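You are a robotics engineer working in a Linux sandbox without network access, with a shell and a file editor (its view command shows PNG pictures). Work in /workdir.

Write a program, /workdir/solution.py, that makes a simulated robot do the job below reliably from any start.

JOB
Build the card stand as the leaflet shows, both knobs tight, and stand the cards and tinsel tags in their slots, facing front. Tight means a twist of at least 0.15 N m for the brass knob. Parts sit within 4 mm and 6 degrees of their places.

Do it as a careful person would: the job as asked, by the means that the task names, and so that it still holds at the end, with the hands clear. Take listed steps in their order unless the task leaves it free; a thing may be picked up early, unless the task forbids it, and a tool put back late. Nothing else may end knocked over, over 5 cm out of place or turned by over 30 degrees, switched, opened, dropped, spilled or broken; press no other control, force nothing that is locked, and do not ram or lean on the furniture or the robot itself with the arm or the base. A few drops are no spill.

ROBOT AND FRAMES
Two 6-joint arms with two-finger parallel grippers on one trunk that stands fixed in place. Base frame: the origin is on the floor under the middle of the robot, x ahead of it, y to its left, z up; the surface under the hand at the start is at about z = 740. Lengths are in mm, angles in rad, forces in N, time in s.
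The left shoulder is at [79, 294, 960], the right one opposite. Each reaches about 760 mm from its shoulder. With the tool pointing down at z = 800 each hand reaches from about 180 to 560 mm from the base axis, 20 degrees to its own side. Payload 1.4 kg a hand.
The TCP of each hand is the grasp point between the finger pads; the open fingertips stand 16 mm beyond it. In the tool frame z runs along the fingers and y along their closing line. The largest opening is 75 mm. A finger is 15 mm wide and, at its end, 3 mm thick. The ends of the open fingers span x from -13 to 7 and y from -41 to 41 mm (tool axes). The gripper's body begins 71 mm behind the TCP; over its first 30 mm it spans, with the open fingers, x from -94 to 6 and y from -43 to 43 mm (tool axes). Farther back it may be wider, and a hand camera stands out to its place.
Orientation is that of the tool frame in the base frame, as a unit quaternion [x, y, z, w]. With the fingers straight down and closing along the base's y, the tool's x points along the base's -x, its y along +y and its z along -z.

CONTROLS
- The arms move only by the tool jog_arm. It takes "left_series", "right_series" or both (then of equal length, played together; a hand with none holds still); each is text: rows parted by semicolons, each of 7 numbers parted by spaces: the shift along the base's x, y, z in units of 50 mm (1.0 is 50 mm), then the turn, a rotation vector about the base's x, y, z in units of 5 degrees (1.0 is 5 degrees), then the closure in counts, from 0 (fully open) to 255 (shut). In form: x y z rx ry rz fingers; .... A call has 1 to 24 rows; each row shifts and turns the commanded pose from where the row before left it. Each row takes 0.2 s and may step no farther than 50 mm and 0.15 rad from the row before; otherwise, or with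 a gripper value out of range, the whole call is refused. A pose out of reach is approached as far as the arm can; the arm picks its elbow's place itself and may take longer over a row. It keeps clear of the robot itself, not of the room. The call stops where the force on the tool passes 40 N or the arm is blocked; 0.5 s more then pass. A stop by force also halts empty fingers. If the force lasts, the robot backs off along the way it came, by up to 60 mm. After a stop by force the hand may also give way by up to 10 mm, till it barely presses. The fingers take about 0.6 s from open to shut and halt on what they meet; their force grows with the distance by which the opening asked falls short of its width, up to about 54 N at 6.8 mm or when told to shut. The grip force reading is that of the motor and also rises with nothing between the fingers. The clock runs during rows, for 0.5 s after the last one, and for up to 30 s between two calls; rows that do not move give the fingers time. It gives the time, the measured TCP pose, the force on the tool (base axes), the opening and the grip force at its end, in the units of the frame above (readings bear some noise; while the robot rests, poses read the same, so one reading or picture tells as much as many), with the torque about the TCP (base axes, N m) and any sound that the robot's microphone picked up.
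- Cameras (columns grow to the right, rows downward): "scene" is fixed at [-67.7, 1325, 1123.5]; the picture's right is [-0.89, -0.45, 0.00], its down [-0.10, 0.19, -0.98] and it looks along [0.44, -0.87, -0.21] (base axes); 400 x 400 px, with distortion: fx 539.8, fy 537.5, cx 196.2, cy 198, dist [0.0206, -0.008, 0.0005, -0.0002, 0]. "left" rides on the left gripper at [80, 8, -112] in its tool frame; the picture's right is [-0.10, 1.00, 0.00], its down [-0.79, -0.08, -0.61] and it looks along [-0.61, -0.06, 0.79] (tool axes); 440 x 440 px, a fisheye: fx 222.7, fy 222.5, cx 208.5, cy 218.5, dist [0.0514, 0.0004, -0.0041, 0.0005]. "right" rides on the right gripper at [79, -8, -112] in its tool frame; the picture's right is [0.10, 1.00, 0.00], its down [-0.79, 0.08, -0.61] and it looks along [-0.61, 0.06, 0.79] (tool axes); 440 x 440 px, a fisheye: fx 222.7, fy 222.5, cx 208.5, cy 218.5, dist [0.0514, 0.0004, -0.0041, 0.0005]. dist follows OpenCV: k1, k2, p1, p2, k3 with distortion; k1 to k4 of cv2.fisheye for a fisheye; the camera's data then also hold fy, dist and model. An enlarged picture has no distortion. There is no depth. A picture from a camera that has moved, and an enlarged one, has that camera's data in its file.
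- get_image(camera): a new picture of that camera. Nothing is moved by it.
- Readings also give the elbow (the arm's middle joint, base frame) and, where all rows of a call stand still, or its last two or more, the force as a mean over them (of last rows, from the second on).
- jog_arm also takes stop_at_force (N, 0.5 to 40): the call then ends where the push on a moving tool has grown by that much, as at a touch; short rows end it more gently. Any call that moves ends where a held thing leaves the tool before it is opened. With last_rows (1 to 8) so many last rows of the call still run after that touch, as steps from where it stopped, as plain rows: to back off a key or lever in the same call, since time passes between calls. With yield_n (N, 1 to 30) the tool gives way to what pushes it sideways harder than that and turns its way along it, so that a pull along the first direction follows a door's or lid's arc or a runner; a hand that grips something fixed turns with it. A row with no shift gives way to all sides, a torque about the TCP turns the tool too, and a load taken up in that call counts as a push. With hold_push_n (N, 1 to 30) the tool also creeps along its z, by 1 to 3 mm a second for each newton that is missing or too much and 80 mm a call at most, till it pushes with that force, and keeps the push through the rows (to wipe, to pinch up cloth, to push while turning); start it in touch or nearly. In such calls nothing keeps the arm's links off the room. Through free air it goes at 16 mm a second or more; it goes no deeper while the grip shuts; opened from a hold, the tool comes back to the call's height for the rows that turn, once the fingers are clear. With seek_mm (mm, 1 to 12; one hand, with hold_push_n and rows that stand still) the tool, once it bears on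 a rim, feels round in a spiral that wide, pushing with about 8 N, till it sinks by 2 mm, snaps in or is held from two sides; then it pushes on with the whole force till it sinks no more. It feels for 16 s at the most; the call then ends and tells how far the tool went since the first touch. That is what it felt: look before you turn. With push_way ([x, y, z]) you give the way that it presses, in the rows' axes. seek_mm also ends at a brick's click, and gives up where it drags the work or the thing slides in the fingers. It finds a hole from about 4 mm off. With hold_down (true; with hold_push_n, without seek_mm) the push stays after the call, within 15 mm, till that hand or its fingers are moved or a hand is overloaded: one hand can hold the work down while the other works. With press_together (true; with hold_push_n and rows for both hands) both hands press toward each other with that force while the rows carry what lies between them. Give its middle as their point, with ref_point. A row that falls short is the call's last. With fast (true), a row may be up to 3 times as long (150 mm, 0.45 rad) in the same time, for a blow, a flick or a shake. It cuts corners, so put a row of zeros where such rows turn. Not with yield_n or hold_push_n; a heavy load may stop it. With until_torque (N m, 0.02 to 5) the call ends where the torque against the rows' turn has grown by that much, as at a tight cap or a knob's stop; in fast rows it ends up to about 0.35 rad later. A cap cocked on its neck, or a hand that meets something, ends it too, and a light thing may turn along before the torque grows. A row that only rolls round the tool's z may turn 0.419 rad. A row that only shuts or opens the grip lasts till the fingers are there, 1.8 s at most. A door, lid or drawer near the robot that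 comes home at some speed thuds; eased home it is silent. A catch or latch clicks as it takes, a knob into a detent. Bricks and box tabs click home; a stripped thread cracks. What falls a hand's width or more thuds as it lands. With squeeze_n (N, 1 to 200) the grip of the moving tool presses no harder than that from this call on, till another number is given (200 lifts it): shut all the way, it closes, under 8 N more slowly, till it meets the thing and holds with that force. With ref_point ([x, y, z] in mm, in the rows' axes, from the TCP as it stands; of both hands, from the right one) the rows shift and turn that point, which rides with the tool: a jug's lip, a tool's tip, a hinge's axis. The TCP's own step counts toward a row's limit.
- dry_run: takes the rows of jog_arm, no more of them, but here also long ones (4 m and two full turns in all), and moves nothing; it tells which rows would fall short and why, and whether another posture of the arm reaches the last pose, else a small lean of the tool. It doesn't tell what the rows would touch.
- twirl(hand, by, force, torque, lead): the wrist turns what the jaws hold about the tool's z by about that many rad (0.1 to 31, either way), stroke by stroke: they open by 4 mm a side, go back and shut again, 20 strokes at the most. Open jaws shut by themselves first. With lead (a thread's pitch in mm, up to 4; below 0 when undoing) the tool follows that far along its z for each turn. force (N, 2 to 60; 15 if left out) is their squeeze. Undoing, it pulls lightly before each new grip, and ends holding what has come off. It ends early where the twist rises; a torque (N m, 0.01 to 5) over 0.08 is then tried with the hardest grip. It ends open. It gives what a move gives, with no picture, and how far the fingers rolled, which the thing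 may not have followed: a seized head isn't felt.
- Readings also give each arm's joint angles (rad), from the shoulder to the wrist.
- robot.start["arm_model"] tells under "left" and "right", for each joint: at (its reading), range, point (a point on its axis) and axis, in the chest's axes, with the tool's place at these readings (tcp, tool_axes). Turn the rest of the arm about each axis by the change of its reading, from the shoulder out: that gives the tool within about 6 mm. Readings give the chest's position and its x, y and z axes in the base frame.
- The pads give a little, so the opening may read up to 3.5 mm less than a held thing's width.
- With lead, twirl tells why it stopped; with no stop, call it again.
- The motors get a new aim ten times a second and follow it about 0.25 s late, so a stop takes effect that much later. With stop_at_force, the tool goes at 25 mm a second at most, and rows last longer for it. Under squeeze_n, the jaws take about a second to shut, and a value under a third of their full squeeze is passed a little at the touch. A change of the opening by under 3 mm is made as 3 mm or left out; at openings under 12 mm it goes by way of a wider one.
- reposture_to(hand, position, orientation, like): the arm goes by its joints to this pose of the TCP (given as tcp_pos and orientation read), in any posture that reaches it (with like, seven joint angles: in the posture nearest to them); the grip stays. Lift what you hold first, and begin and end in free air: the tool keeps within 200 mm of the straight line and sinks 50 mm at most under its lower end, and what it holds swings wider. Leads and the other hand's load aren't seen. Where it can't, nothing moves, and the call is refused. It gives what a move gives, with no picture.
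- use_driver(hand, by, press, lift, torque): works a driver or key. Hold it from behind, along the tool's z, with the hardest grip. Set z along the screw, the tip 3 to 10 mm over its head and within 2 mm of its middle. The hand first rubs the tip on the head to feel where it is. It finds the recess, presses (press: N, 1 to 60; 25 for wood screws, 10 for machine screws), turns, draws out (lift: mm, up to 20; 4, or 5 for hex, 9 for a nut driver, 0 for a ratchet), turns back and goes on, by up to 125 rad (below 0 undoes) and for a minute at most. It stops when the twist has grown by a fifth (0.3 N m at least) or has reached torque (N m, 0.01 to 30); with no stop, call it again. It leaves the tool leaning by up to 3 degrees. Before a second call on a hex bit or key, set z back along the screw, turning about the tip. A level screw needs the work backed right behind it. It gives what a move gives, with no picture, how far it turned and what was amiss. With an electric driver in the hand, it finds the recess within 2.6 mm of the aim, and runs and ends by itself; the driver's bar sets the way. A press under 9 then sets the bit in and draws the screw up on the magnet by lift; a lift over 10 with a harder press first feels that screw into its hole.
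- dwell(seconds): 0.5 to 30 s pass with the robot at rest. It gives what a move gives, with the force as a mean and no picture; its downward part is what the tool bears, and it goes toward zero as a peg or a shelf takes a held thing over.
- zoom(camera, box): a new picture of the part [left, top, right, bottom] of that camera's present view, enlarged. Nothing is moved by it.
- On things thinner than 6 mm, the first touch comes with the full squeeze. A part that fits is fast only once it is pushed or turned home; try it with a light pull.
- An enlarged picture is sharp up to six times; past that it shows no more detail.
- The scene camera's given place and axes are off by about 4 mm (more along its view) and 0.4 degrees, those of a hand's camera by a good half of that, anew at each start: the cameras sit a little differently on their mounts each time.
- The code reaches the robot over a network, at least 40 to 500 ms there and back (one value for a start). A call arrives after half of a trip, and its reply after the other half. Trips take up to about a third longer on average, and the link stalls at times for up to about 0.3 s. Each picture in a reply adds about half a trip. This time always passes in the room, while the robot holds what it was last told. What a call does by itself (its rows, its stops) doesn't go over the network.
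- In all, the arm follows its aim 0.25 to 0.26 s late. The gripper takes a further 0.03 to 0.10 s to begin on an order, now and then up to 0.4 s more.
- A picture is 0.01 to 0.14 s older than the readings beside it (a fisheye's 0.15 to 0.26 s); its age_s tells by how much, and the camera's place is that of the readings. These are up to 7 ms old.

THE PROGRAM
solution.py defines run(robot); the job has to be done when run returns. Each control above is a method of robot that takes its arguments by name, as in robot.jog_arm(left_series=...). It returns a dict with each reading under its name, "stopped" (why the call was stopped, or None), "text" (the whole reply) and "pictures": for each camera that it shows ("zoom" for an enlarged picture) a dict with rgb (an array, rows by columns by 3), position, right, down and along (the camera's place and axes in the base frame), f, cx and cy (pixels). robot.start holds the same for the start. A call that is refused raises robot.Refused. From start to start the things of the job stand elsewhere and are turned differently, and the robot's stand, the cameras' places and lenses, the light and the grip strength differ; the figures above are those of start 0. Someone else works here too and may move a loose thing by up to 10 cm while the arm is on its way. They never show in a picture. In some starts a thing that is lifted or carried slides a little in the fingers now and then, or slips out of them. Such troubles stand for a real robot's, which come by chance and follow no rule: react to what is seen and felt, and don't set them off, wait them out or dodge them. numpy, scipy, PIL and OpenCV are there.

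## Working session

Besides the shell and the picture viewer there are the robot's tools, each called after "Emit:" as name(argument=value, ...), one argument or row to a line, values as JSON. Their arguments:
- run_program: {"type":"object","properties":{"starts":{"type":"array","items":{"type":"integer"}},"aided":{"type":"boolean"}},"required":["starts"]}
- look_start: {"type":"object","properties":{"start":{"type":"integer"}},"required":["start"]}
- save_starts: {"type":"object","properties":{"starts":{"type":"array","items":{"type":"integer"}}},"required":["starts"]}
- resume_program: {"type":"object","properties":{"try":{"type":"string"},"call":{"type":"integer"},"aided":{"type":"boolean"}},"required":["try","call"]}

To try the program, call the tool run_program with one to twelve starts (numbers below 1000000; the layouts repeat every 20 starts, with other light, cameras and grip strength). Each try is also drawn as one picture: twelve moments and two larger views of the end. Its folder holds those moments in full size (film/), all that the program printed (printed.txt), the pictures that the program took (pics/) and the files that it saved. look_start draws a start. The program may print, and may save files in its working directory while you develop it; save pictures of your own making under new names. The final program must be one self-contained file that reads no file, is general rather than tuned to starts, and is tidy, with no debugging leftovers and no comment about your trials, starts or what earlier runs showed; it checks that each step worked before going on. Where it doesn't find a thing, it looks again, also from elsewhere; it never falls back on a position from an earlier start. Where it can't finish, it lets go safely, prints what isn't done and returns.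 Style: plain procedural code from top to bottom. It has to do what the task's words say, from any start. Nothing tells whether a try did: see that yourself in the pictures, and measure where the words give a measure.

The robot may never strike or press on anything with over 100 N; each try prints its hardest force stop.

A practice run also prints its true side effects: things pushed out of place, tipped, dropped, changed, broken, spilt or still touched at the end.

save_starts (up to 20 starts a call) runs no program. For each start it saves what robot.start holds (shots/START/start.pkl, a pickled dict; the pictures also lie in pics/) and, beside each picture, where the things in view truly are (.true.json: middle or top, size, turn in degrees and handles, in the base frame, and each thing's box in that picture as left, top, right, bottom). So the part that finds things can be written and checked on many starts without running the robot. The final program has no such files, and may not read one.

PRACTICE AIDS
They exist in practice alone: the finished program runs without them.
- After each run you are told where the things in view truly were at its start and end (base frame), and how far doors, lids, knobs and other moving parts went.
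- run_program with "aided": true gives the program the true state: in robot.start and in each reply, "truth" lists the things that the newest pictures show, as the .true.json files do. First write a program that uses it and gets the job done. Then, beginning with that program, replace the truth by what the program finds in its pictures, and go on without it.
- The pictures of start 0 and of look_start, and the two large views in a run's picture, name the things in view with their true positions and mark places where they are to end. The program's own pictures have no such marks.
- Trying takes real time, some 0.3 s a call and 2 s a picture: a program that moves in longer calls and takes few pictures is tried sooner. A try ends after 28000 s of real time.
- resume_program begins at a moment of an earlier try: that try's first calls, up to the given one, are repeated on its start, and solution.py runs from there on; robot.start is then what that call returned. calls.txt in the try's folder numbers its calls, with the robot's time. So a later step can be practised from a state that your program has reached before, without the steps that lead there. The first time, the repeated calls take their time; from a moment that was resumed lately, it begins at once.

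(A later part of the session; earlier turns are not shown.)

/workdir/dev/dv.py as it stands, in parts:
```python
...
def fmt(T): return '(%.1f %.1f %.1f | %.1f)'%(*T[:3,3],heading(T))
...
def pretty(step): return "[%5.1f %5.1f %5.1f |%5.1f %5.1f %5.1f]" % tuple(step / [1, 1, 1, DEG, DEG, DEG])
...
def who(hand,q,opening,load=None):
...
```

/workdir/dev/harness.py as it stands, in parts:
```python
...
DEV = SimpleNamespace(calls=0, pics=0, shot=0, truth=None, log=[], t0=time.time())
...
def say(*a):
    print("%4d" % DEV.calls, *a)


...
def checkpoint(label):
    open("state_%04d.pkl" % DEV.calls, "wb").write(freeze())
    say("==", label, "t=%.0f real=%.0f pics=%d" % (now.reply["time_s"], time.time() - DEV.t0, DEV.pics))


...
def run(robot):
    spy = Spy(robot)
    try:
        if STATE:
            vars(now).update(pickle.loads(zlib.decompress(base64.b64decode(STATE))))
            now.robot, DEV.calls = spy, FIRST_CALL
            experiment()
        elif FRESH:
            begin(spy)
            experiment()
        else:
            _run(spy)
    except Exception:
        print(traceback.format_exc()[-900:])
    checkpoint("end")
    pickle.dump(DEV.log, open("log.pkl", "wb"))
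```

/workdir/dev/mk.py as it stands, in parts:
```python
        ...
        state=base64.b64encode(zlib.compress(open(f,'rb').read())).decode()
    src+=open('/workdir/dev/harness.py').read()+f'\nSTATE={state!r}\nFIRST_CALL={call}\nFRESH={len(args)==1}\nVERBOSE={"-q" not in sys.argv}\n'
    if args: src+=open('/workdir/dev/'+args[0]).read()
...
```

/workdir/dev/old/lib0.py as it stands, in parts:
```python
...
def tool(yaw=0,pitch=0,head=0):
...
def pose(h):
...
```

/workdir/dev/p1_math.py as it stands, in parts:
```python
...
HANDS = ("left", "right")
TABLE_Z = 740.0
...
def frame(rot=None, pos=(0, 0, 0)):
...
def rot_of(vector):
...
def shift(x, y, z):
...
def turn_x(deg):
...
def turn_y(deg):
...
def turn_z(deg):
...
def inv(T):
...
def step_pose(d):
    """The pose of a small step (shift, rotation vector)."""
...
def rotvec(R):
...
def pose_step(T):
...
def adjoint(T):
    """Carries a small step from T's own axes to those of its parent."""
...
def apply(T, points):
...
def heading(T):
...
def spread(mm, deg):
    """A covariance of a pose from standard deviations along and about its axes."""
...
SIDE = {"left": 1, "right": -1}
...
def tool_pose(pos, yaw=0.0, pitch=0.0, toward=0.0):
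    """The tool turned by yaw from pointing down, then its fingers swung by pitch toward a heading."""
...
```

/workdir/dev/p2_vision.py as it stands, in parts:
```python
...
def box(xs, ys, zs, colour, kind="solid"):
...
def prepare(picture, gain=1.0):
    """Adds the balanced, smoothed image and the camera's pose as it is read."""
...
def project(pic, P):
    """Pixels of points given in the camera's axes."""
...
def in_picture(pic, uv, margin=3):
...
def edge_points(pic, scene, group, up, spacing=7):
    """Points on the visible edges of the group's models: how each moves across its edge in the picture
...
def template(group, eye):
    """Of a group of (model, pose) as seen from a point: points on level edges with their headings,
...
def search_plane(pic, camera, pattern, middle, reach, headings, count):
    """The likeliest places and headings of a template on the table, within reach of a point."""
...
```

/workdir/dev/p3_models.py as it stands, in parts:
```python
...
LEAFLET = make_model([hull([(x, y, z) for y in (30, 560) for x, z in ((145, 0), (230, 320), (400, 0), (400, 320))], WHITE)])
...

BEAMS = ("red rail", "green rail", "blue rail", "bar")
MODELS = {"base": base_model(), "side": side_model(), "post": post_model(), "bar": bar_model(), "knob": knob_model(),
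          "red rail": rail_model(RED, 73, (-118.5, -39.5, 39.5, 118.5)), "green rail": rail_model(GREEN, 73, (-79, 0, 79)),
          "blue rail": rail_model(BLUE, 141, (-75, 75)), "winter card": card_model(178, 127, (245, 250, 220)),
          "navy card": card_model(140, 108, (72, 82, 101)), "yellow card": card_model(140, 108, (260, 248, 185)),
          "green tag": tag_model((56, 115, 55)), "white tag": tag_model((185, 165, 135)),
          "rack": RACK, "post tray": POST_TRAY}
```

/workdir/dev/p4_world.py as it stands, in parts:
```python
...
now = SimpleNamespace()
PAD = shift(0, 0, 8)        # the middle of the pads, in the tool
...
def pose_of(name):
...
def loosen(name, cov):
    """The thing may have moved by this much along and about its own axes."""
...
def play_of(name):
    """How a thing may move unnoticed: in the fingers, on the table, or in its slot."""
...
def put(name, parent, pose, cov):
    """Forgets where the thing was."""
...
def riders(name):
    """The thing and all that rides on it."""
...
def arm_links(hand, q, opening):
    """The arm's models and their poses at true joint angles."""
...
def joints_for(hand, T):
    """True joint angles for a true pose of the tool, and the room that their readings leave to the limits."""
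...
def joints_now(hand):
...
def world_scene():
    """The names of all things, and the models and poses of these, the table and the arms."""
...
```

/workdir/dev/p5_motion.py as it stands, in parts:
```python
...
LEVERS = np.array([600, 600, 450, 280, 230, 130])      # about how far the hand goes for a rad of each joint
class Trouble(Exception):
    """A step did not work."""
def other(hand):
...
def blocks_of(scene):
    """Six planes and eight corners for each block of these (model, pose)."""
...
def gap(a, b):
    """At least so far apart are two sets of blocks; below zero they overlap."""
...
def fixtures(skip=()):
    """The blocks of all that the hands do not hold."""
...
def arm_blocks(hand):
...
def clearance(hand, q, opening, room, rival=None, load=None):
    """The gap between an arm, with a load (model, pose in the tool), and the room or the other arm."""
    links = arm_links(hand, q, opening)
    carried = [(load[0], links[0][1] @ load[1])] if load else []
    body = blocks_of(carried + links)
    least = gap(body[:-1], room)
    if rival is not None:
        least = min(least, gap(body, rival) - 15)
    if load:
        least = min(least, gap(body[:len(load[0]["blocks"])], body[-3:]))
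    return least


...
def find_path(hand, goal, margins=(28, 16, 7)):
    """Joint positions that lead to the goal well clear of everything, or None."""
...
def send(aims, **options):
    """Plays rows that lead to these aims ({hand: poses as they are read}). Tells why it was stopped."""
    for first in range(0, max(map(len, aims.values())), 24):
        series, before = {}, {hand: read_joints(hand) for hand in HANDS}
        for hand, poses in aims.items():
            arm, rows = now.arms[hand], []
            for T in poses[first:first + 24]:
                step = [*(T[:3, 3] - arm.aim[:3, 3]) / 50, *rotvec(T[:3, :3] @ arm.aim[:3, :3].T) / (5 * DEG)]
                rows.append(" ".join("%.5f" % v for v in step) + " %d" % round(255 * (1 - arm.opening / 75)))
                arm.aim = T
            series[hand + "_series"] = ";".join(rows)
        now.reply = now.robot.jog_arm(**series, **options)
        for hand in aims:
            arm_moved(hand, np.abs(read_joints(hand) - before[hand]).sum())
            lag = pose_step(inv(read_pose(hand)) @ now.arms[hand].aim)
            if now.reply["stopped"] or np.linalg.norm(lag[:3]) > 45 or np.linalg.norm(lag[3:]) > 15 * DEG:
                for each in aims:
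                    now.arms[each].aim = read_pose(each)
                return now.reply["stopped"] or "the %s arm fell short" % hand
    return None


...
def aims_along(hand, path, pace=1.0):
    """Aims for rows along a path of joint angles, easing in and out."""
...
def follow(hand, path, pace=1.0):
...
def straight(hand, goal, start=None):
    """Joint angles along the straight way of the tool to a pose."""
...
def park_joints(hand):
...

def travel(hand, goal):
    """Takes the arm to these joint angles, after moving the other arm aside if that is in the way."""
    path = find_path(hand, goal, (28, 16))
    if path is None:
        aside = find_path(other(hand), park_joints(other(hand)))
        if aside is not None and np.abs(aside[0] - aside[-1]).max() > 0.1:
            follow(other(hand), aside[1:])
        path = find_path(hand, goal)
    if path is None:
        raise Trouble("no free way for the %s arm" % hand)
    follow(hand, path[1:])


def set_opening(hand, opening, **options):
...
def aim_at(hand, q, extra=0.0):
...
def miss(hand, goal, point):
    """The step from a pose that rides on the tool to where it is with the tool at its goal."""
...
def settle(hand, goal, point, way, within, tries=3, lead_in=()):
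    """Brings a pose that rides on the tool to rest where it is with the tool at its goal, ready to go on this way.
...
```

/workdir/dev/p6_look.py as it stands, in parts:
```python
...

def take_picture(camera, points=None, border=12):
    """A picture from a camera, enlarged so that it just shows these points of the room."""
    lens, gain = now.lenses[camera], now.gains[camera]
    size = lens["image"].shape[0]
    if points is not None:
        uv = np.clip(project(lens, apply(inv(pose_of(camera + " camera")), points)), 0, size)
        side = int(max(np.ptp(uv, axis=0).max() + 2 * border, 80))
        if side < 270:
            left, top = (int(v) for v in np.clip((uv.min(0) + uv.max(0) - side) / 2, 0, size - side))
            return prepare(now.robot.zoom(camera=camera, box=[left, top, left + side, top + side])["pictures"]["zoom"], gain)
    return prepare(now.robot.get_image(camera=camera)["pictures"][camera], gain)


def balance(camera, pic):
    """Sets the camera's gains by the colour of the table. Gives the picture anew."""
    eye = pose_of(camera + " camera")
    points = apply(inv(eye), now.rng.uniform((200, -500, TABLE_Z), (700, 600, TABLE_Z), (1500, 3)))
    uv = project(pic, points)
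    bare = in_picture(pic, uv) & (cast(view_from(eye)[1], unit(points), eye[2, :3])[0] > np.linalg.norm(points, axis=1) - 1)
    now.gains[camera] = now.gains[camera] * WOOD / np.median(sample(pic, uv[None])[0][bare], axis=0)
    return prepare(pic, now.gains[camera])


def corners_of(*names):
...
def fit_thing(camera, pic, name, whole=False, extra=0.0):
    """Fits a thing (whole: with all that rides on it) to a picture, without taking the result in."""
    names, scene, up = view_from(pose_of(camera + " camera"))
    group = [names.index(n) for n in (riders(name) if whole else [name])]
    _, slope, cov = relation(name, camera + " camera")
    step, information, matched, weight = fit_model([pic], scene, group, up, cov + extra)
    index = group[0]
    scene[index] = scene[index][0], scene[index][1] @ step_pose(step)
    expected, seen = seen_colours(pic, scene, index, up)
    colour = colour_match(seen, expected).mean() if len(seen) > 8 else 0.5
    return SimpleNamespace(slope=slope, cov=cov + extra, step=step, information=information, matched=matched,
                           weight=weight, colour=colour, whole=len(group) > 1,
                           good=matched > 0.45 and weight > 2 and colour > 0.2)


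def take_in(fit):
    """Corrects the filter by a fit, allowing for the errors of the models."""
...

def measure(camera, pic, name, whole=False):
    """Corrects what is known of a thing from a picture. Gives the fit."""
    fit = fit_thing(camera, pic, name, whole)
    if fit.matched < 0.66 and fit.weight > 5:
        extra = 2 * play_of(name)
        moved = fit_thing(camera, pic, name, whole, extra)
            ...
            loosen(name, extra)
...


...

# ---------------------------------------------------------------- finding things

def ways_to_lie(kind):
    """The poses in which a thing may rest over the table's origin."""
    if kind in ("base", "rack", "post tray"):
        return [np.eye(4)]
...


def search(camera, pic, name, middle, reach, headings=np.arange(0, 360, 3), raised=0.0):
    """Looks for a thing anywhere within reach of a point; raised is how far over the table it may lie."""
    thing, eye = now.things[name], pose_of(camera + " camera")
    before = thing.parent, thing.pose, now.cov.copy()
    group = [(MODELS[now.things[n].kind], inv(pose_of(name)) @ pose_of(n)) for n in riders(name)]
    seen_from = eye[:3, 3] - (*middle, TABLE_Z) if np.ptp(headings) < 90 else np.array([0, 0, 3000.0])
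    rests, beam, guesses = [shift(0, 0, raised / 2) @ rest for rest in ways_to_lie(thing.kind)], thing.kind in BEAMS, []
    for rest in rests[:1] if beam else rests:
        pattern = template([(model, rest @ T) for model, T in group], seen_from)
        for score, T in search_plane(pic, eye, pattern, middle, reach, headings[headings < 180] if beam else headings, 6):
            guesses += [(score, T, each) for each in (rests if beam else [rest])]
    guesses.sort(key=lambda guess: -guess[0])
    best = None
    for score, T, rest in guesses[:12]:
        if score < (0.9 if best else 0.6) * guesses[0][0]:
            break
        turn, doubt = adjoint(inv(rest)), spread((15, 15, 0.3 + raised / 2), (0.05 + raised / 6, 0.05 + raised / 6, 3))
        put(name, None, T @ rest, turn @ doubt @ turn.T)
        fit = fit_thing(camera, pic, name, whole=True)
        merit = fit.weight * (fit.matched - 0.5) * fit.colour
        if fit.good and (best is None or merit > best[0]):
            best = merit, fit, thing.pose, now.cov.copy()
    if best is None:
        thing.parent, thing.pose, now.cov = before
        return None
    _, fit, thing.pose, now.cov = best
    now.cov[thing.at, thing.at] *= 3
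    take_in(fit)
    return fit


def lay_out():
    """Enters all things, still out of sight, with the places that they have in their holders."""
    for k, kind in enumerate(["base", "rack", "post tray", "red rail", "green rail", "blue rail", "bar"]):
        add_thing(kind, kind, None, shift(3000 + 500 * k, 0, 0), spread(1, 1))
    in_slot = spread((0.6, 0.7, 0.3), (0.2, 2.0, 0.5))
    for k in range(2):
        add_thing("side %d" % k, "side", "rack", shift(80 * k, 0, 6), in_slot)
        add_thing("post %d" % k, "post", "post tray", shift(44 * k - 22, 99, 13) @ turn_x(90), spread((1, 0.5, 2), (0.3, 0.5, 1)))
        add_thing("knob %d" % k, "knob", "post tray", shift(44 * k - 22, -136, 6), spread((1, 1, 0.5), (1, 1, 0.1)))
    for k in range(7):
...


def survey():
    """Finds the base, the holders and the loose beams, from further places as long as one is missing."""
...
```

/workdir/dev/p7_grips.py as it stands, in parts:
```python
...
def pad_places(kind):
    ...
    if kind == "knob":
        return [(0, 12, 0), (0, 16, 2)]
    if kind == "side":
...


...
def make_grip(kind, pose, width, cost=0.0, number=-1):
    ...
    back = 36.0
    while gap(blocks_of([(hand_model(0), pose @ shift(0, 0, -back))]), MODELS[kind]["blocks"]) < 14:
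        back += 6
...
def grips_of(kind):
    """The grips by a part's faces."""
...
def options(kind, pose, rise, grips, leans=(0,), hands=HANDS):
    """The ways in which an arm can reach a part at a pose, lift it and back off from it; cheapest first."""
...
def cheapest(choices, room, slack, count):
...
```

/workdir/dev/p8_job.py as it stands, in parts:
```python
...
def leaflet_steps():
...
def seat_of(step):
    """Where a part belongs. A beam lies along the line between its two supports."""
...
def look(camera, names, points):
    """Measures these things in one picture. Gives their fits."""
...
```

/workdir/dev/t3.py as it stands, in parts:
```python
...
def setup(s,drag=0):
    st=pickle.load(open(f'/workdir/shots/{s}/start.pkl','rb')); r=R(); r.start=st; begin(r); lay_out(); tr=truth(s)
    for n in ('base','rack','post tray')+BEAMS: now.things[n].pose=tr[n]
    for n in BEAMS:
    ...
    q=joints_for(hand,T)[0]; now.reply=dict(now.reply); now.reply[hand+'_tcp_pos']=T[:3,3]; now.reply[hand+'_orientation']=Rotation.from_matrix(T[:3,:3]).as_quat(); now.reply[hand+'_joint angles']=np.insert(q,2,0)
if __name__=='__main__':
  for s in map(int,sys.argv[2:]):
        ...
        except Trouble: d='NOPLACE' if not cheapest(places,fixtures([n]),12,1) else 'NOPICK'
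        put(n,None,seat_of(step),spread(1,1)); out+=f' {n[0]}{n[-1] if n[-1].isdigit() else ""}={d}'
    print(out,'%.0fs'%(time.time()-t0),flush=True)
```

```bash
cd /workdir/dev; cat > t7.py <<'E'
exec(open('t3.py').read().split("if __name__")[0])
for s,x in [(14,520),(3,500),(15,500),(17,500)]:
    setup(s); B=now.things['base'].pose; B[0,3]=x; print(s,x,fmt(B))
    for step in leaflet_steps():
        n=step.name; kind=now.things[n].kind
        if 'card' in n or n=='tag 0':
            places=options(kind,seat_of(step),step.depth+25,grips_of(kind))
            put(n,None,shift(3000,0,0),spread(1,1))
            rows=[]
            for o in places:
                w=min(who(o.hand,joints_for(o.hand,T)[0],o.grip.width+12)[0] for T in (o.tool,o.tool@o.grip.back))
                rows.append((w,o.hand[0],round(o.cost,1),(o.grip.pose@PAD)[1:3,3].round(),o.tool[:3,2].round(2),o.tool[:3,0].round(1)))
            rows.sort(key=lambda r:-r[0][0]); print('  ',n,len(places))
            for r in rows[:3]: print('      ',*r)
        put(n,None,seat_of(step),spread(1,1))
E
time python3 t7.py
```

```text
14 520 (520.0 -41.0 740.0 | -3.0)
   winter card 1
       (np.float64(-13.8), 'hand0', 'knob 1') r 4.7 [-75.  19.] [ 0.05  0.96 -0.26] [0.  0.3 1. ]
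   navy card 42
       (np.float64(7.2), 'hand5', 'bar') l 3.8 [56. 49.] [-0.05 -0.86 -0.5 ] [-0.  -0.5  0.9]
       (np.float64(5.8), 'hand5', 'blue rail') l 5.0 [56. 49.] [-0.05 -0.96 -0.26] [-0.  -0.3  1. ]
       (np.float64(5.5), 'hand5', 'knob 0') l 5.2 [56. 76.] [-0.05 -0.86 -0.5 ] [-0.  -0.5  0.9]
   yellow card 28
       (np.float64(7.2), 'hand8', 'bar') r 4.0 [-56.  49.] [ 0.05  0.86 -0.5 ] [0.  0.5 0.9]
       (np.float64(5.5), 'hand8', 'knob 1') r 5.2 [-56.  76.] [ 0.05  0.86 -0.5 ] [0.  0.5 0.9]
       (np.float64(0.1), 'hand5', 'knob 1') r 4.6 [-56.  49.] [ 0.05  0.86 -0.5 ] [-0.  -0.5 -0.9]
   tag 0 86
       (np.float64(8.1), 'hand5', 'navy card') l 1.6 [27. 78.] [-0.04 -0.71 -0.71] [-0.  -0.7  0.7]
       (np.float64(8.1), 'hand8', 'navy card') l 2.0 [27. 78.] [-0.05 -0.86 -0.5 ] [ 0.   0.5 -0.9]
       (np.float64(8.1), 'hand8', 'navy card') l 2.6 [13. 86.] [-0.05 -0.96 -0.26] [ 0.   0.3 -1. ]
3 500 (500.0 101.0 740.0 | 9.0)
   winter card 6
       (np.float64(-5.5), 'hand5', 'knob 0') l 4.8 [75. 19.] [ 0.11 -0.7  -0.71] [ 0.1 -0.7  0.7]
       (np.float64(-5.5), 'hand5', 'knob 0') l 5.2 [75. 57.] [ 0.14 -0.86 -0.5 ] [ 0.1 -0.5  0.9]
       (np.float64(-5.5), 'hand5', 'knob 0') l 5.3 [75. 57.] [ 0.15 -0.95 -0.26] [ 0.  -0.3  1. ]
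   navy card 58
       (np.float64(12.5), 'hand5', 'knob 0') l 5.5 [ 56. 100.] [ 0.08 -0.49 -0.87] [ 0.1 -0.9  0.5]
       (np.float64(11.0), 'hand5', 'knob 0') l 5.4 [ 56. 100.] [ 0.11 -0.7  -0.71] [ 0.1 -0.7  0.7]
       (np.float64(10.5), 'hand5', 'knob 0') l 4.0 [56. 94.] [ 0.08 -0.49 -0.87] [ 0.1 -0.9  0.5]
   yellow card 47
       (np.float64(-1.1), 'hand0', 'winter card') l 4.1 [56. 94.] [ 0.08 -0.49 -0.87] [ 0.1 -0.9  0.5]
       (np.float64(-1.1), 'hand0', 'winter card') l 5.6 [ 56. 100.] [ 0.08 -0.49 -0.87] [ 0.1 -0.9  0.5]
       (np.float64(-1.6), 'hand3', 'navy card') l 3.7 [ 56. 100.] [ 0.11 -0.7  -0.71] [-0.1  0.7 -0.7]
   tag 0 107
       (np.float64(8.1), 'hand8', 'navy card') l 0.5 [ 0. 87.] [ 0.04 -0.26 -0.97] [-0.2  1.  -0.3]
       (np.float64(8.1), 'hand8', 'navy card') l 0.7 [13. 86.] [ 0.04 -0.26 -0.97] [-0.2  1.  -0.3]
       (np.float64(8.1), 'hand8', 'navy card') l 0.9 [-13.  86.] [ 0.04 -0.26 -0.97] [-0.2  1.  -0.3]
15 500 (500.0 135.0 740.0 | 6.0)
   winter card 7
       (np.float64(23.0), 'hand3', 'bar') r 5.9 [-75.  89.] [-0.1   0.99  0.  ] [-0.  0. -1.]
       (np.float64(23.0), 'hand3', 'bar') r 6.0 [-75. 113.] [-0.1   0.99  0.  ] [-0.  0. -1.]
       (np.float64(23.0), 'hand3', 'bar') r 7.5 [-75. 119.] [-0.1   0.99  0.  ] [-0.  0. -1.]
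   navy card 17
       (np.float64(-1.1), 'hand0', 'winter card') r 4.6 [-56.  94.] [-0.1   0.96 -0.26] [ 0.  -0.3 -1. ]
       (np.float64(-1.1), 'hand0', 'winter card') l 4.8 [-56.  94.] [ 0.07 -0.7  -0.71] [-0.1  0.7 -0.7]
       (np.float64(-1.1), 'hand0', 'winter card') l 5.3 [-35. 100.] [ 0.05 -0.5  -0.87] [ 0.1 -0.9  0.5]
   yellow card 74
       (np.float64(10.6), 'hand5', 'knob 1') r 5.1 [-56. 100.] [-0.1   0.96 -0.26] [ 0.  -0.3 -1. ]
       (np.float64(10.3), 'hand8', 'knob 1') r 4.9 [-56. 100.] [-0.09  0.86 -0.5 ] [-0.1  0.5  0.9]
       (np.float64(10.0), 'hand5', 'knob 1') r 3.6 [-56.  94.] [-0.1   0.96 -0.26] [ 0.  -0.3 -1. ]
   tag 0 95
       (np.float64(8.1), 'hand8', 'navy card') l 1.0 [ 0. 87.] [ 0.03 -0.26 -0.97] [-0.1  1.  -0.3]
       (np.float64(8.1), 'hand8', 'navy card') l 1.3 [13. 86.] [ 0.03 -0.26 -0.97] [-0.1  1.  -0.3]
       (np.float64(8.1), 'hand8', 'navy card') l 1.3 [-13.  86.] [ 0.03 -0.26 -0.97] [-0.1  1.  -0.3]
17 500 (500.0 -41.0 740.0 | -13.0)
   winter card 20
       (np.float64(72.5), 'hand3', 'knob 1') r 5.5 [-75. 113.] [ 0.19  0.84 -0.5 ] [-0.1 -0.5 -0.9]
       (np.float64(60.5), 'hand3', 'knob 1') r 3.3 [-75.  89.] [ 0.19  0.84 -0.5 ] [-0.1 -0.5 -0.9]
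       (np.float64(49.1), 'hand3', 'knob 1') r 5.3 [-75. 119.] [ 0.22  0.94 -0.26] [-0.1 -0.3 -1. ]
   navy card 31
       (np.float64(-1.1), 'hand0', 'winter card') r 1.8 [-35.  94.] [ 0.19  0.84 -0.5 ] [-0.1 -0.5 -0.9]
       (np.float64(-1.1), 'hand0', 'winter card') r 2.1 [-56.  94.] [ 0.16  0.69 -0.71] [-0.2 -0.7 -0.7]
       (np.float64(-1.1), 'hand0', 'winter card') r 2.1 [-35.  94.] [ 0.22  0.94 -0.26] [-0.1 -0.3 -1. ]
   yellow card 83
       (np.float64(14.8), 'hand8', 'knob 1') r 5.3 [-56. 100.] [ 0.06  0.25 -0.97] [0.2 0.9 0.3]
       (np.float64(12.6), 'hand8', 'knob 1') r 4.8 [-35. 100.] [ 0.06  0.25 -0.97] [0.2 0.9 0.3]
       (np.float64(12.5), 'hand8', 'knob 1') r 3.6 [-56.  94.] [ 0.06  0.25 -0.97] [0.2 0.9 0.3]
   tag 0 42
       (np.float64(-3.5), 'hand4', 'green rail') l 2.4 [27. 14.] [-0.16 -0.69 -0.71] [-0.2 -0.7  0.7]
       (np.float64(-3.5), 'hand4', 'green rail') l 3.8 [27. 14.] [-0.19 -0.84 -0.5 ] [-0.1 -0.5  0.9]
       (np.float64(-3.9), 'hand0', 'navy card') l 3.4 [13. 86.] [-0.16 -0.69 -0.71] [-0.2 -0.7  0.7]
real	0m17.587s
user	0m17.447s
sys	0m0.137s
```

```bash
cd /workdir/dev; cat > x1.py <<'E'
def draw_base(goal):
    grips, back = {}, shift(0, 0, -40)
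    for hand in HANDS:
        choices = [shift(65, 148 * SIDE[hand], 44) @ tool_pose((0, 0, 0), 0, pitch) @ inv(PAD) for pitch in range(0, 46, 5)]
        grips[hand] = max(choices, key=lambda grip: min(joints_for(hand, T @ grip)[1] for T in (pose_of("base"), goal)))
        say(hand, grips[hand][:3, 2], [joints_for(hand, T @ grips[hand])[1] for T in (pose_of("base"), goal)])
        now.arms[hand].opening = 60
        travel(hand, joints_for(hand, pose_of("base") @ grips[hand] @ back)[0])
        look(hand, ["base"], None)
    for hand in HANDS:
        tool = pose_of("base") @ grips[hand]
        settle(hand, tool, PAD, tool[:3, 2], (3, 3, 3), 2, straight(hand, tool, tool @ back))
        set_opening(hand, 0)
        say(now.reply[hand + "_width"])
    start = pose_of("base")
    step = pose_step(inv(start) @ goal)
    for part in range(3):
        poses = [start @ step_pose(step * k / 36) for k in range(12 * part + 1, 12 * part + 13)]
        send({hand: [aim_at(hand, joints_for(hand, T @ grips[hand])[0]) for T in poses] for hand in HANDS})
        for hand in HANDS:
            say(hand, pretty(miss(hand, poses[-1] @ grips[hand], PAD)), now.reply[hand + "_contact_force"], now.reply[hand + "_width"])
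    for hand in HANDS:
        send({hand: aims_along(hand, [joints_now(hand)])[-1:]})
        set_opening(hand, 60)
        follow(hand, straight(hand, pose_of(hand) @ back), 0.4)
    take_picture("left"); take_picture("right"); take_picture("scene")


def experiment():
    lay_out(); survey()
    B = pose_of("base")
    draw_base(shift(B[0, 3] - 120, B[1, 3] + 10, 740))
E
python3 mk.py x1.py
```

```text
1770 lines
```

Emit:
run_program(
  starts=[14,3],
)

```text
start 14: the program ran to its end; ended at 57 s after 30 calls; force stops 0; side effects: none; picture: runs/019_start14/film.png
truly, at the start (base frame, mm): stand base middle [596.0, -41.0, 768.0], turned -93.0 degrees; stepped side middle [393.0, -436.0, 804.0], turned -89.0 degrees; stepped side middle [473.0, -435.0, 804.0], turned -89.0 degrees; red rail middle [539.0, 252.0, 770.0], turned 2.0 degrees; green rail middle [519.0, 386.0, 765.0], turned 21.0 degrees; blue rail middle [541.0, 200.0, 770.0], turned 2.0 degrees; post middle [375.0, 15.0, 753.0], turned 95.0 degrees; post middle [419.0, 19.0, 753.0], turned 95.0 degrees; top bar middle [537.0, 304.0, 767.0], turned 2.0 degrees; tinsel tag middle [412.0, -312.0, 795.0], turned -89.0 degrees; tinsel tag middle [455.0, -312.0, 795.0], turned -89.0 degrees; tinsel tag middle [541.0, -311.0, 795.0], turned -89.0 degrees; tinsel tag middle [626.0, -310.0, 795.0], turned -89.0 degrees; tinsel tag middle [369.0, -313.0, 795.0], turned -89.0 degrees; tinsel tag middle [498.0, -312.0, 795.0], turned -89.0 degrees; tinsel tag middle [584.0, -311.0, 795.0], turned -89.0 degrees
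truly, at the end (base frame, mm): stand base middle [493.0, -29.0, 768.0], turned -91.0 degrees; stepped side middle [393.0, -436.0, 804.0], turned -89.0 degrees; stepped side middle [473.0, -435.0, 804.0], turned -89.0 degrees; red rail middle [539.0, 252.0, 770.0], turned 2.0 degrees; green rail middle [519.0, 386.0, 765.0], turned 21.0 degrees; blue rail middle [541.0, 200.0, 770.0], turned 2.0 degrees; post middle [346.0, 19.0, 753.0], turned 93.0 degrees; post middle [389.0, 18.0, 753.0], turned 93.0 degrees; top bar middle [537.0, 304.0, 767.0], turned 2.0 degrees; tinsel tag middle [412.0, -312.0, 795.0], turned -89.0 degrees; tinsel tag middle [455.0, -312.0, 795.0], turned -89.0 degrees; tinsel tag middle [541.0, -311.0, 795.0], turned -89.0 degrees; tinsel tag middle [626.0, -310.0, 795.0], turned -89.0 degrees; tinsel tag middle [369.0, -313.0, 795.0], turned -89.0 degrees; tinsel tag middle [498.0, -312.0, 795.0], turned -89.0 degrees; tinsel tag middle [584.0, -311.0, 795.0], turned -89.0 degrees
   4    l base        m0.95 w24.8 c0.90 [ 21.5  -1.3  -9.9 |  0.4   0.5   0.3] 
   6    r base        m0.95 w36.1 c0.91 [ -8.2 -10.5 -11.8 | -1.2   0.4   0.0] 
   8    r base        m0.91 w38.0 c0.90 [  1.9   1.8   1.5 |  0.1  -0.2  -0.3] 
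   8    r rack        m0.91 w162.6 c0.78 [  0.5   0.5  -0.5 | -0.0  -0.2  -0.1] 
   8 left [ 0.7  0.  -0.7] [np.float64(0.4158921665768594), np.float64(1.15519209170811)]
  10    l base        m0.75 w37.5 c0.81 [ -1.2 -13.0   7.6 | -0.7  -0.8   0.4] 
  10 right [ 0.7  0.  -0.7] [np.float64(0.7197840952229609), np.float64(1.1140943042843419)]
  12    r base        m0.78 w53.1 c0.88 [  2.3  -3.8   1.7 | -0.1  -0.5  -0.4] 
  13      settle [  4.0  -1.7   0.8 |  0.0   0.5   0.1] [  1.6 -14.2   9.6  -3.8  -0.5  -3.2]
  14      settle [ -2.8  -0.8  -0.3 |  0.1  -0.3   0.3] [  0.9 -16.7  20.8  -8.2  -0.9   2.2]
  15 32.0
  16      settle [  3.3   0.9   1.0 | -0.1   0.3  -0.2] [  3.5 -12.7   4.9   3.9   2.3   1.1]
  17      settle [ -1.6   0.6   0.2 |  0.1  -0.3  -0.2] [  2.7 -13.6   7.3   4.4   0.5   2.3]
  18 32.0
  19 left [  7.6   1.7 -10.6 | -0.6   2.0  -0.1] [8.0, -2.0, -1.5] 32.0
  19 right [  7.8   0.3  -9.1 | -0.0   2.0  -0.5] [4.8, 0.1, -0.7] 32.0
  20 left [  8.1   2.6 -11.3 | -0.6   2.0  -0.1] [4.9, -1.6, 0.1] 32.0
  20 right [  8.3   1.2  -9.8 | -0.2   2.1  -0.4] [6.2, 1.2, -0.1] 32.0
  21 left [  8.2   3.2 -10.5 | -0.5   1.7  -0.0] [3.8, -0.8, 0.6] 32.0
  21 right [  8.8   2.0  -9.5 | -0.2   2.2  -0.5] [8.8, 1.2, 0.6] 32.0
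  30 == end t=55 real=92 pics=9

start 3: the program ran to its end; ended at 48 s after 29 calls; force stops 0; side effects: none; picture: runs/019_start3/film.png
truly, at the start (base frame, mm): stand base middle [578.0, 101.0, 768.0], turned -81.0 degrees; stepped side middle [393.0, -288.0, 804.0], turned -90.0 degrees; stepped side middle [473.0, -288.0, 804.0], turned -90.0 degrees; red rail middle [533.0, 398.0, 770.0], turned 2.0 degrees; green rail middle [529.0, 502.0, 770.0], turned 2.0 degrees; blue rail middle [570.0, 359.0, 770.0], turned 1.0 degrees; post middle [341.0, 134.0, 753.0], turned 88.0 degrees; post middle [385.0, 132.0, 753.0], turned 88.0 degrees; top bar middle [531.0, 450.0, 767.0], turned 2.0 degrees; tinsel tag middle [413.0, -165.0, 795.0], turned -90.0 degrees; tinsel tag middle [456.0, -165.0, 795.0], turned -90.0 degrees; tinsel tag middle [542.0, -165.0, 795.0], turned -90.0 degrees; tinsel tag middle [628.0, -165.0, 795.0], turned -90.0 degrees; tinsel tag middle [370.0, -165.0, 795.0], turned -90.0 degrees; tinsel tag middle [499.0, -165.0, 795.0], turned -90.0 degrees; tinsel tag middle [585.0, -165.0, 795.0], turned -90.0 degrees
truly, at the end (base frame, mm): stand base middle [476.0, 113.0, 768.0], turned -90.0 degrees; stepped side middle [393.0, -288.0, 804.0], turned -90.0 degrees; stepped side middle [473.0, -288.0, 804.0], turned -90.0 degrees; red rail middle [533.0, 398.0, 770.0], turned 2.0 degrees; green rail middle [529.0, 502.0, 770.0], turned 2.0 degrees; blue rail middle [570.0, 359.0, 770.0], turned 1.0 degrees; post middle [328.0, 133.0, 753.0], turned 97.0 degrees; post middle [373.0, 133.0, 753.0], turned 97.0 degrees; top bar middle [531.0, 450.0, 767.0], turned 2.0 degrees; tinsel tag middle [413.0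, -165.0, 795.0], turned -90.0 degrees; tinsel tag middle [456.0, -165.0, 795.0], turned -90.0 degrees; tinsel tag middle [542.0, -165.0, 795.0], turned -90.0 degrees; tinsel tag middle [628.0, -165.0, 795.0], turned -90.0 degrees; tinsel tag middle [370.0, -165.0, 795.0], turned -90.0 degrees; tinsel tag middle [499.0, -165.0, 795.0], turned -90.0 degrees; tinsel tag middle [585.0, -165.0, 795.0], turned -90.0 degrees
   4    l base        m0.96 w46.2 c0.90 [ 14.9  10.4  -7.5 |  0.6  -0.8  -0.3] 
   6    r base        m0.86 w36.7 c0.93 [ 16.9 -10.7 -13.3 |  0.5   1.8  -1.7] 
   8    r base        m0.90 w37.6 c0.92 [  3.1  -0.5   3.1 |  0.3  -0.1  -0.1] 
   8    r rack        m0.87 w185.3 c0.74 [  0.1  -1.1  -1.0 |  0.0   0.4  -0.0] 
   8 left [ 0.6  0.  -0.8] [np.float64(1.1429274446074305), np.float64(0.9472989421090117)]
  10    l base        m0.75 w36.4 c0.82 [  2.0  -3.3   3.7 | -0.1  -0.4  -0.0] 
  10 right [ 0.7  0.  -0.7] [np.float64(0.1284871074885433), np.float64(1.0187849074705047)]
  12    r base        m0.84 w56.0 c0.82 [  7.4  -0.6   5.6 |  0.4  -0.8  -0.1] 
  13      settle [  1.9  -1.0   0.8 | -0.1   0.4   0.0] [  3.8 -12.4  12.1  -3.   -0.6  -1.2]
  14 31.8
  15      settle [  5.5   0.6   2.3 |  0.2   0.8  -0.3] [  2.6 -27.3  32.2 -20.   -2.3  -0.2]
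  16      settle [ -0.1   0.4  -0.3 | -0.0  -0.1   0.2] [  2.3 -25.6  29.  -17.8  -2.6  -1.7]
  17 31.8
  18 left [ 14.0   1.7  -8.4 |  0.6   2.6   0.6] [5.1, -0.9, -0.3] 31.8
  18 right [ 11.9   2.5 -11.3 |  0.7   2.6   0.3] [5.8, 1.2, 0.1] 31.8
  19 left [ 14.4  -0.5  -7.9 |  0.7   2.8   0.7] [6.6, -0.6, -0.2] 32.0
  19 right [ 12.9   0.6 -11.3 |  0.7   2.1   0.4] [6.1, 0.7, 0.5] 32.0
  20 left [ 15.7  -1.7  -8.8 |  0.7   2.9   0.7] [6.6, -0.9, 0.7] 31.8
  20 right [ 14.4  -1.9 -12.9 |  0.6   2.1   0.5] [5.3, -0.1, 0.9] 32.0
  29 == end t=48 real=80 pics=9
```

View /workdir/runs/019_start14/film.png

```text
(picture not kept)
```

```bash
cd /workdir/dev
cat > t6.py <<'E'
exec(open('t3.py').read().split("if __name__")[0])
for x,y,a in product((440,470,495),(-70,0,70,135),(0,)):
    setup(5); now.things['base'].pose=shift(x,y,740)@turn_z(a); out=f'{x} {y} {a}:'
    for n in ('rack','post tray')+BEAMS: now.things[n].pose=shift(3000,0,0)
    now.furniture[2:]=[(LEAFLET,shift(x+40,y,740))]
    for k,step in enumerate(leaflet_steps()):
        n=step.name; kind=now.things[n].kind
        if k>6:
          places=options(kind,seat_of(step),step.depth+25,grips_of(kind))
          c=cheapest(places,fixtures([n]),12,10)
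          out+=f' {n[0]}{n[-1] if n[-1].isdigit() else ""}='+('%s%.0f/%.0f'%(c[0].hand[0],c[0].full,np.degrees(np.arccos(-c[0].tool[2,2]))) if c else 'X')
        put(n,None,seat_of(step),spread(1,1))
    print(out,flush=True)
E
time python3 t6.py
```

```text
440 -70 0: b=l1/90 k0=l1/30 k1=r1/30 w=l3/75 n=l2/45 y=r4/15 t0=l2/15 t3=r1/15 t5=r1/15 t1=l0/15 t2=r1/15 t4=r0/0 t6=r0/0
440 0 0: b=l1/90 k0=l1/30 k1=r1/30 w=l3/60 n=l2/30 y=r2/30 t0=l1/15 t3=l2/15 t5=r1/15 t1=l0/0 t2=l1/0 t4=r1/0 t6=r0/0
440 70 0: b=l1/90 k0=l1/30 k1=r1/30 w=r3/75 n=l4/15 y=r2/45 t0=l1/15 t3=l1/15 t5=r2/15 t1=l0/0 t2=l0/0 t4=l1/15 t6=r0/15
440 135 0: b=r1/90 k0=l1/30 k1=l1/45 w=r2/75 n=X y=r2/45 t0=l1/15 t3=l1/15 t5=l1/15 t1=l0/0 t2=l0/0 t4=l0/0 t6=r0/15
470 -70 0: b=l1/90 k0=l1/45 k1=r1/30 w=l3/75 n=l2/45 y=r8/30 t0=l3/75 t3=r2/15 t5=r1/15 t1=l0/15 t2=l1/15 t4=r0/0 t6=r0/0
470 0 0: b=l1/90 k0=l1/30 k1=r1/30 w=l4/75 n=l2/60 y=r2/60 t0=l2/15 t3=l3/30 t5=r2/15 t1=l0/0 t2=l1/15 t4=r1/15 t6=r0/0
470 70 0: b=l1/90 k0=l1/30 k1=r1/45 w=r3/75 n=l8/30 y=r2/45 t0=l1/15 t3=l2/15 t5=r3/75 t1=l0/0 t2=l0/0 t4=r1/15 t6=r0/15
470 135 0: b=r1/90 k0=l1/30 k1=r1/45 w=r3/75 n=X y=r2/60 t0=l2/15 t3=l2/15 t5=r2/75 t1=l0/0 t2=l0/0 t4=l0/0 t6=r0/15
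495 -70 0: b=l1/90 k0=l1/45 k1=r1/30 w=l4/75 n=l2/60 y=X t0=l3/75 t3=r3/30 t5=r2/45 t1=l0/15 t2=r1/15 t4=r1/0 t6=r0/0
495 0 0: b=l1/90 k0=l1/45 k1=r1/45 w=l5/75 n=l3/60 y=r3/60 t0=l2/45 t3=l5/30 t5=r2/45 t1=l0/15 t2=l1/15 t4=r1/15 t6=r0/15
495 70 0: b=l1/90 k0=l1/30 k1=r1/45 w=r4/75 n=X y=r2/60 t0=l2/45 t3=l3/30 t5=r3/75 t1=l0/0 t2=l1/0 t4=l1/15 t6=r0/15
495 135 0: b=l1/90 k0=l1/30 k1=l1/45 w=r4/75 n=X y=r3/60 t0=l3/15 t3=l3/15 t5=r2/75 t1=l0/0 t2=l0/0 t4=l1/15 t6=r0/30
real	0m15.494s
user	0m15.110s
sys	0m0.173s
```

```bash
cd /workdir/runs; ls -l --time-style=full-iso 019_start14 019_start3 | awk '{print $7,$9}' | head -40; nproc; uptime
```

```text
 
 
00:00:00.000000000 calls.txt
08:43:25.333017827 film
00:00:00.000000000 film.png
08:43:13.920307863 log.pkl
08:41:44.057014125 look_0002.pkl
08:41:46.761014224 look_0004.pkl
08:41:51.629014402 look_0006.pkl
08:41:54.617014511 look_0008.pkl
08:41:57.893014631 look_0010.pkl
08:42:00.493014726 look_0012.pkl
08:43:12.601017362 look_0028.pkl
08:43:13.337017388 look_0029.pkl
08:43:13.913017410 look_0030.pkl
08:43:13.892232895 pics
08:43:13.917017410 printed.txt
08:41:41.462098604 solution.py
08:43:13.917017410 state_0030.pkl
 
 
 
00:00:00.000000000 calls.txt
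08:43:13.753017404 film
00:00:00.000000000 film.png
08:43:02.704978102 log.pkl
08:41:44.125014128 look_0002.pkl
08:41:47.213014241 look_0004.pkl
08:41:51.605534810 look_0006.pkl
08:41:54.257014498 look_0008.pkl
08:41:56.777014590 look_0010.pkl
08:41:59.457014688 look_0012.pkl
08:43:01.737016965 look_0027.pkl
08:43:02.285016985 look_0028.pkl
08:43:02.701017000 look_0029.pkl
08:43:02.679511653 pics
08:43:02.704561062 printed.txt
08:41:41.687102501 solution.py
08:43:02.704561062 state_0029.pkl
2
 08:49:24 up  3:33,  0 users,  load average: 0.05, 0.08, 0.08
```

```bash
cd /workdir/dev; python3 - <<'E'
import re
def sub(f,a,b,cnt=1):
    s=open(f).read(); assert a in s,(f,a); open(f,'w').write(s.replace(a,b,cnt))
# motion
sub('p5_motion.py','least = min(least, gap(body, rival) - 15)','least = min(least, gap(body, rival) - 8)')
sub('p5_motion.py','''    """Plays rows that lead to these aims ({hand: poses as they are read}). Tells why it was stopped."""
''','''    """Plays rows that lead to these aims ({hand: poses as they are read}). Tells why it was stopped."""
    steps = {hand: [(a, b[:3, 3] - a[:3, 3], rotvec(b[:3, :3] @ a[:3, :3].T)) for a, b in zip([now.arms[hand].aim] + poses, poses)]
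             for hand, poses in aims.items()}
    parts = 1 + np.max([[int(max(np.linalg.norm(way) / 49, np.linalg.norm(turn) / 0.148)) for _, way, turn in each]
                        for each in steps.values()], axis=0)
    aims = {hand: [frame(rot_of(turn * k / n) @ T[:3, :3], T[:3, 3] + way * k / n)
                   for (T, way, turn), n in zip(steps[hand], parts) for k in range(1, n + 1)] for hand in aims}
''')
sub('p5_motion.py','''def travel(hand, goal):
    """Takes the arm to these joint angles, after moving the other arm aside if that is in the way."""
    path = find_path(hand, goal, (28, 16))
    if path is None:
        aside = find_path(other(hand), park_joints(other(hand)))
        if aside is not None and np.abs(aside[0] - aside[-1]).max() > 0.1:
            follow(other(hand), aside[1:])
        path = find_path(hand, goal)
''','''def park(hand):
    path = find_path(hand, park_joints(hand))
    if path is not None and np.abs(path[0] - path[-1]).max() > 0.1:
        follow(hand, path[1:])


def travel(hand, goal, alone=False):
    """Takes the arm to these joint angles; unless alone, the other arm moves aside if it is in the way."""
    path = find_path(hand, goal, (28, 16))
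    if path is None:
        if not alone:
            park(other(hand))
        path = find_path(hand, goal)
''')
sub('p7_grips.py','MODELS[kind]["blocks"]) < 14:','MODELS[kind]["blocks"]) < 16:')
sub('p7_grips.py','return [(0, 12, 0), (0, 16, 2)]','return [(0, 14, 0)]')
# harness: say -> file
sub('harness.py','''    print("%4d" % DEV.calls, *a)''','''    print("%4d" % DEV.calls, *a, file=open("say.txt", "a"))''')
sub('harness.py','''        print(traceback.format_exc()[-900:])
''','''        say(traceback.format_exc())
        print(traceback.format_exc()[-300:])
''')
sub('harness.py','''time.time() - DEV.t0, DEV.pics))''','''time.time() - DEV.t0, DEV.pics), "cpu=%.0f" % time.process_time())''')
E
python3 - <<'E'
s=open('/workdir/dev/p6_look.py').read()
a=s.index('def take_picture'); b=s.index('def balance')
s=s[:a]+'''def zoom_box(lens, points, border=12):
    """The square of a camera's view that just holds these points, if it is worth enlarging."""
    size = lens["image"].shape[0]
    uv = np.clip(project(lens, points), 0, size)
    side = int(max(np.ptp(uv, axis=0).max() + 2 * border, 80))
    left, top = (int(v) for v in np.clip((uv.min(0) + uv.max(0) - side) / 2, 0, size - side))
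    return [left, top, left + side, top + side] if side < 245 else None


def take_picture(camera, points=None, border=12):
    """A picture from a camera, enlarged so that it just shows these points of the room."""
    part = points is not None and zoom_box(now.lenses[camera], apply(inv(pose_of(camera + " camera")), points), border)
    if part:
        return prepare(now.robot.zoom(camera=camera, box=part)["pictures"]["zoom"], now.gains[camera])
    return prepare(now.robot.get_image(camera=camera)["pictures"][camera], now.gains[camera])


'''+s[b:]
a=s.index('def measure('); b=s.index('# ---------------------------------------------------------------- finding things')
s=s[:a]+'''def best_guess(camera, pic, name, guesses, beat=0.0):
    """Fits a thing from each of these (parent, pose, covariance), and keeps the best fit if it is good enough."""
    thing = now.things[name]
    best = beat, None, thing.parent, thing.pose, now.cov.copy()
    room = fixtures(riders(name))
    for guess in guesses:
        put(name, *guess)
        fit = fit_thing(camera, pic, name, whole=True)
        inside = gap(blocks_of([(MODELS[thing.kind], pose_of(name) @ step_pose(fit.step))]), room) < -9
        if fit.good and fit.merit > best[0] and not inside:
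            best = fit.merit, fit, thing.parent, thing.pose, now.cov.copy()
    _, fit, thing.parent, thing.pose, now.cov = best
    if fit:
        now.cov[thing.at, thing.at] *= 3
        take_in(fit)
    return fit


def measure(camera, pic, name, whole=False):
    """Corrects what is known of a thing from a picture, allowing for more play if it fits badly. Gives the fit."""
    thing, fit = now.things[name], fit_thing(camera, pic, name, whole)
    if fit.matched < 0.66 and fit.weight > 5:
        for scale in (2, 12) if thing.parent in HANDS else (2,):
            extra = scale * play_of(name)
            moved = fit_thing(camera, pic, name, whole, extra)
            if moved.good and moved.matched > fit.matched + 0.12:
                loosen(name, extra)
                fit = moved
                break
    if thing.kind in BEAMS and thing.parent in HANDS and fit.matched < 0.6 and fit.weight > 8:
        along = [(thing.parent, thing.pose @ shift(0, y, 0), spread((1, 12, 3), 1.5)) for y in (-90, -60, -30, 30, 60, 90)]
        slid = best_guess(camera, pic, name, along, max(fit.merit, 0) + 0.08 * fit.weight)
        if slid:
            return slid
    if fit.good:
        take_in(fit)
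    return fit


def choose_view(hand, names, points, stay=True):
    """Joint angles at which the hand's camera tells most about these things near these points."""
    room, rival, start = fixtures(), arm_blocks(other(hand)), joints_now(hand)
    middle, mount, lens = points.mean(0), now.things[hand + " camera"].pose, now.lenses[hand]
    size, opening = np.linalg.norm(points - middle, axis=1).max(), now.arms[hand].opening
    candidates = [(0.0, start)] if stay and clearance(hand, start, opening, room, rival) > 20 else []
    for _ in range(1500):
        azimuth, elevation = now.rng.uniform(-115, 115), now.rng.uniform(10, 70)
        pose = shift(*middle) @ turn_z(azimuth) @ turn_y(elevation) @ shift(-now.rng.uniform(190, 270) - 0.4 * size, 0, 0)
        pose = pose @ turn_y(90) @ turn_z(90) @ turn_x(-now.rng.uniform(12, 28)) @ turn_y(now.rng.uniform(-15, 15))
        q, margin = joints_for(hand, pose @ inv(mount))
        if margin > 0.1 and clearance(hand, q, opening, room, rival) > 30:
            candidates.append((0.5 + np.linalg.norm((q - start) * LEVERS) / 1200, q))
            if len(candidates) == 20:
                break
    all_names, scene = world_scene()
    own = len(all_names) + 1 + 4 * HANDS.index(hand)
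    best = np.inf, start
    for cost, q in candidates:
        scene[own:own + 4] = arm_links(hand, q, opening)
        camera = scene[own][1] @ mount
        view, seen = [(model, inv(camera) @ T) for model, T in scene], apply(inv(camera), points)
        part = zoom_box(lens, seen)
        zoom = 330 / (part[2] - part[0]) if part else 1.0
        cost += 30 * np.mean(~in_picture(lens, project(lens, seen), 10))
        for name in names:
            found = edge_points(lens, view, [all_names.index(name)], camera[2, :3])
            if found:
                near = np.linalg.norm(apply(pose_of(name), found["local"]) - middle, axis=1) < size * 1.2
                J = found["J"][near] * zoom * np.sqrt(found["share"][near, None])
                cost -= 0.5 * np.linalg.slogdet(np.eye(6) + J.T @ J @ spread(1, 0.5))[1]
        best = min(best, (cost, q), key=lambda b: b[0])
    return best[1]


def go_and_view(hand, names, points, stay=True):
    """Takes the hand's camera to a good view, without disturbing the other arm."""
    for _ in range(3):
        view = choose_view(hand, names, points, stay)
        if np.abs(view - joints_now(hand)).max() < 0.01:
            return
        path = find_path(hand, view, (28, 16))
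        if path is not None:
            return follow(hand, path[1:])


'''+s[b:]
s=s.replace('''weight=weight, colour=colour, whole=len(group) > 1,''','''weight=weight, colour=colour, whole=len(group) > 1, merit=weight * (matched - 0.5) * colour,''')
a=s.index('def search('); b=s.index('def lay_out')
s=s[:a]+'''def search(camera, pic, name, middle, reach, headings=np.arange(0, 360, 3), raised=0.0):
    """Looks for a thing anywhere within reach of a point; raised is how far over the table it may lie."""
    kind, eye = now.things[name].kind, pose_of(camera + " camera")
    group = [(MODELS[now.things[n].kind], inv(pose_of(name)) @ pose_of(n)) for n in riders(name)]
    seen_from = eye[:3, 3] - (*middle, TABLE_Z) if np.ptp(headings) < 90 else np.array([0, 0, 3000.0])
    rests, beam, found = [shift(0, 0, raised / 2) @ rest for rest in ways_to_lie(kind)], kind in BEAMS, []
    for rest in rests[:1] if beam else rests:
        pattern = template([(model, rest @ T) for model, T in group], seen_from)
        for score, T in search_plane(pic, eye, pattern, middle, reach, headings[headings < 180] if beam else headings, 6):
            found += [(score, T, each) for each in (rests if beam else [rest])]
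    found.sort(key=lambda guess: -guess[0])
    doubt = spread((15, 15, 0.3 + raised / 2), (0.05 + raised / 6, 0.05 + raised / 6, 3))
    guesses = [(score, (None, T @ rest, adjoint(inv(rest)) @ doubt @ adjoint(inv(rest)).T)) for score, T, rest in found[:12]]
    first = [guess for score, guess in guesses if score > 0.9 * found[0][0]]
    others = [guess for score, guess in guesses[len(first):] if score > 0.6 * found[0][0]]
    return best_guess(camera, pic, name, first) or best_guess(camera, pic, name, others)


def holder_of(name):
    """The thing on the table that carries this one, or else itself."""
    parent = now.things[name].parent
    return name if parent is None else holder_of(parent)


def refind(name):
    """Looks for a thing where it was and around there, from several places."""
    holder, middle = holder_of(name), corners_of(name).mean(0)
    for attempt in range(4):
        free = [hand for hand in HANDS if not now.arms[hand].held]
        hand = sorted(free, key=lambda hand: -SIDE[hand] * middle[1])[attempt // 2 % len(free)]
        points = np.vstack([corners_of(name) + (x * 45 * attempt, y * 45 * attempt, 0) for x in (-1, 1) for y in (-1, 1)])
        go_and_view(hand, [name], points, attempt == 0)
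        pic = take_picture(hand, points, 40)
        if holder != "base":
            measure(hand, pic, "base", whole=True)
        loosen(holder, play_of(holder))
        if holder in HOLDERS:
            place = pose_of(holder)
            if not measure(hand, pic, holder, whole=True).good:
                search(hand, pic, holder, place[:2, 3], 130, heading(place) + np.arange(-30, 31, 3))
            if name == holder or measure(hand, pic, name).good:
                return
            if attempt == 0:
                continue
        if search(hand, pic, name, middle[:2], 130 + 50 * attempt, raised=18):
            return
    raise Trouble("cannot find the " + name)


'''+s[b:]
s=s.replace('''if kind in ("base", "rack", "post tray"):''','if kind in HOLDERS:')
open('/workdir/dev/p6_look.py','w').write(s)
s=open('/workdir/dev/p3_models.py').read()
s=s.replace('BEAMS = (','HOLDERS = ("base", "rack", "post tray")\nBEAMS = (')
open('/workdir/dev/p3_models.py','w').write(s)
E
```

```text
(no output)
```

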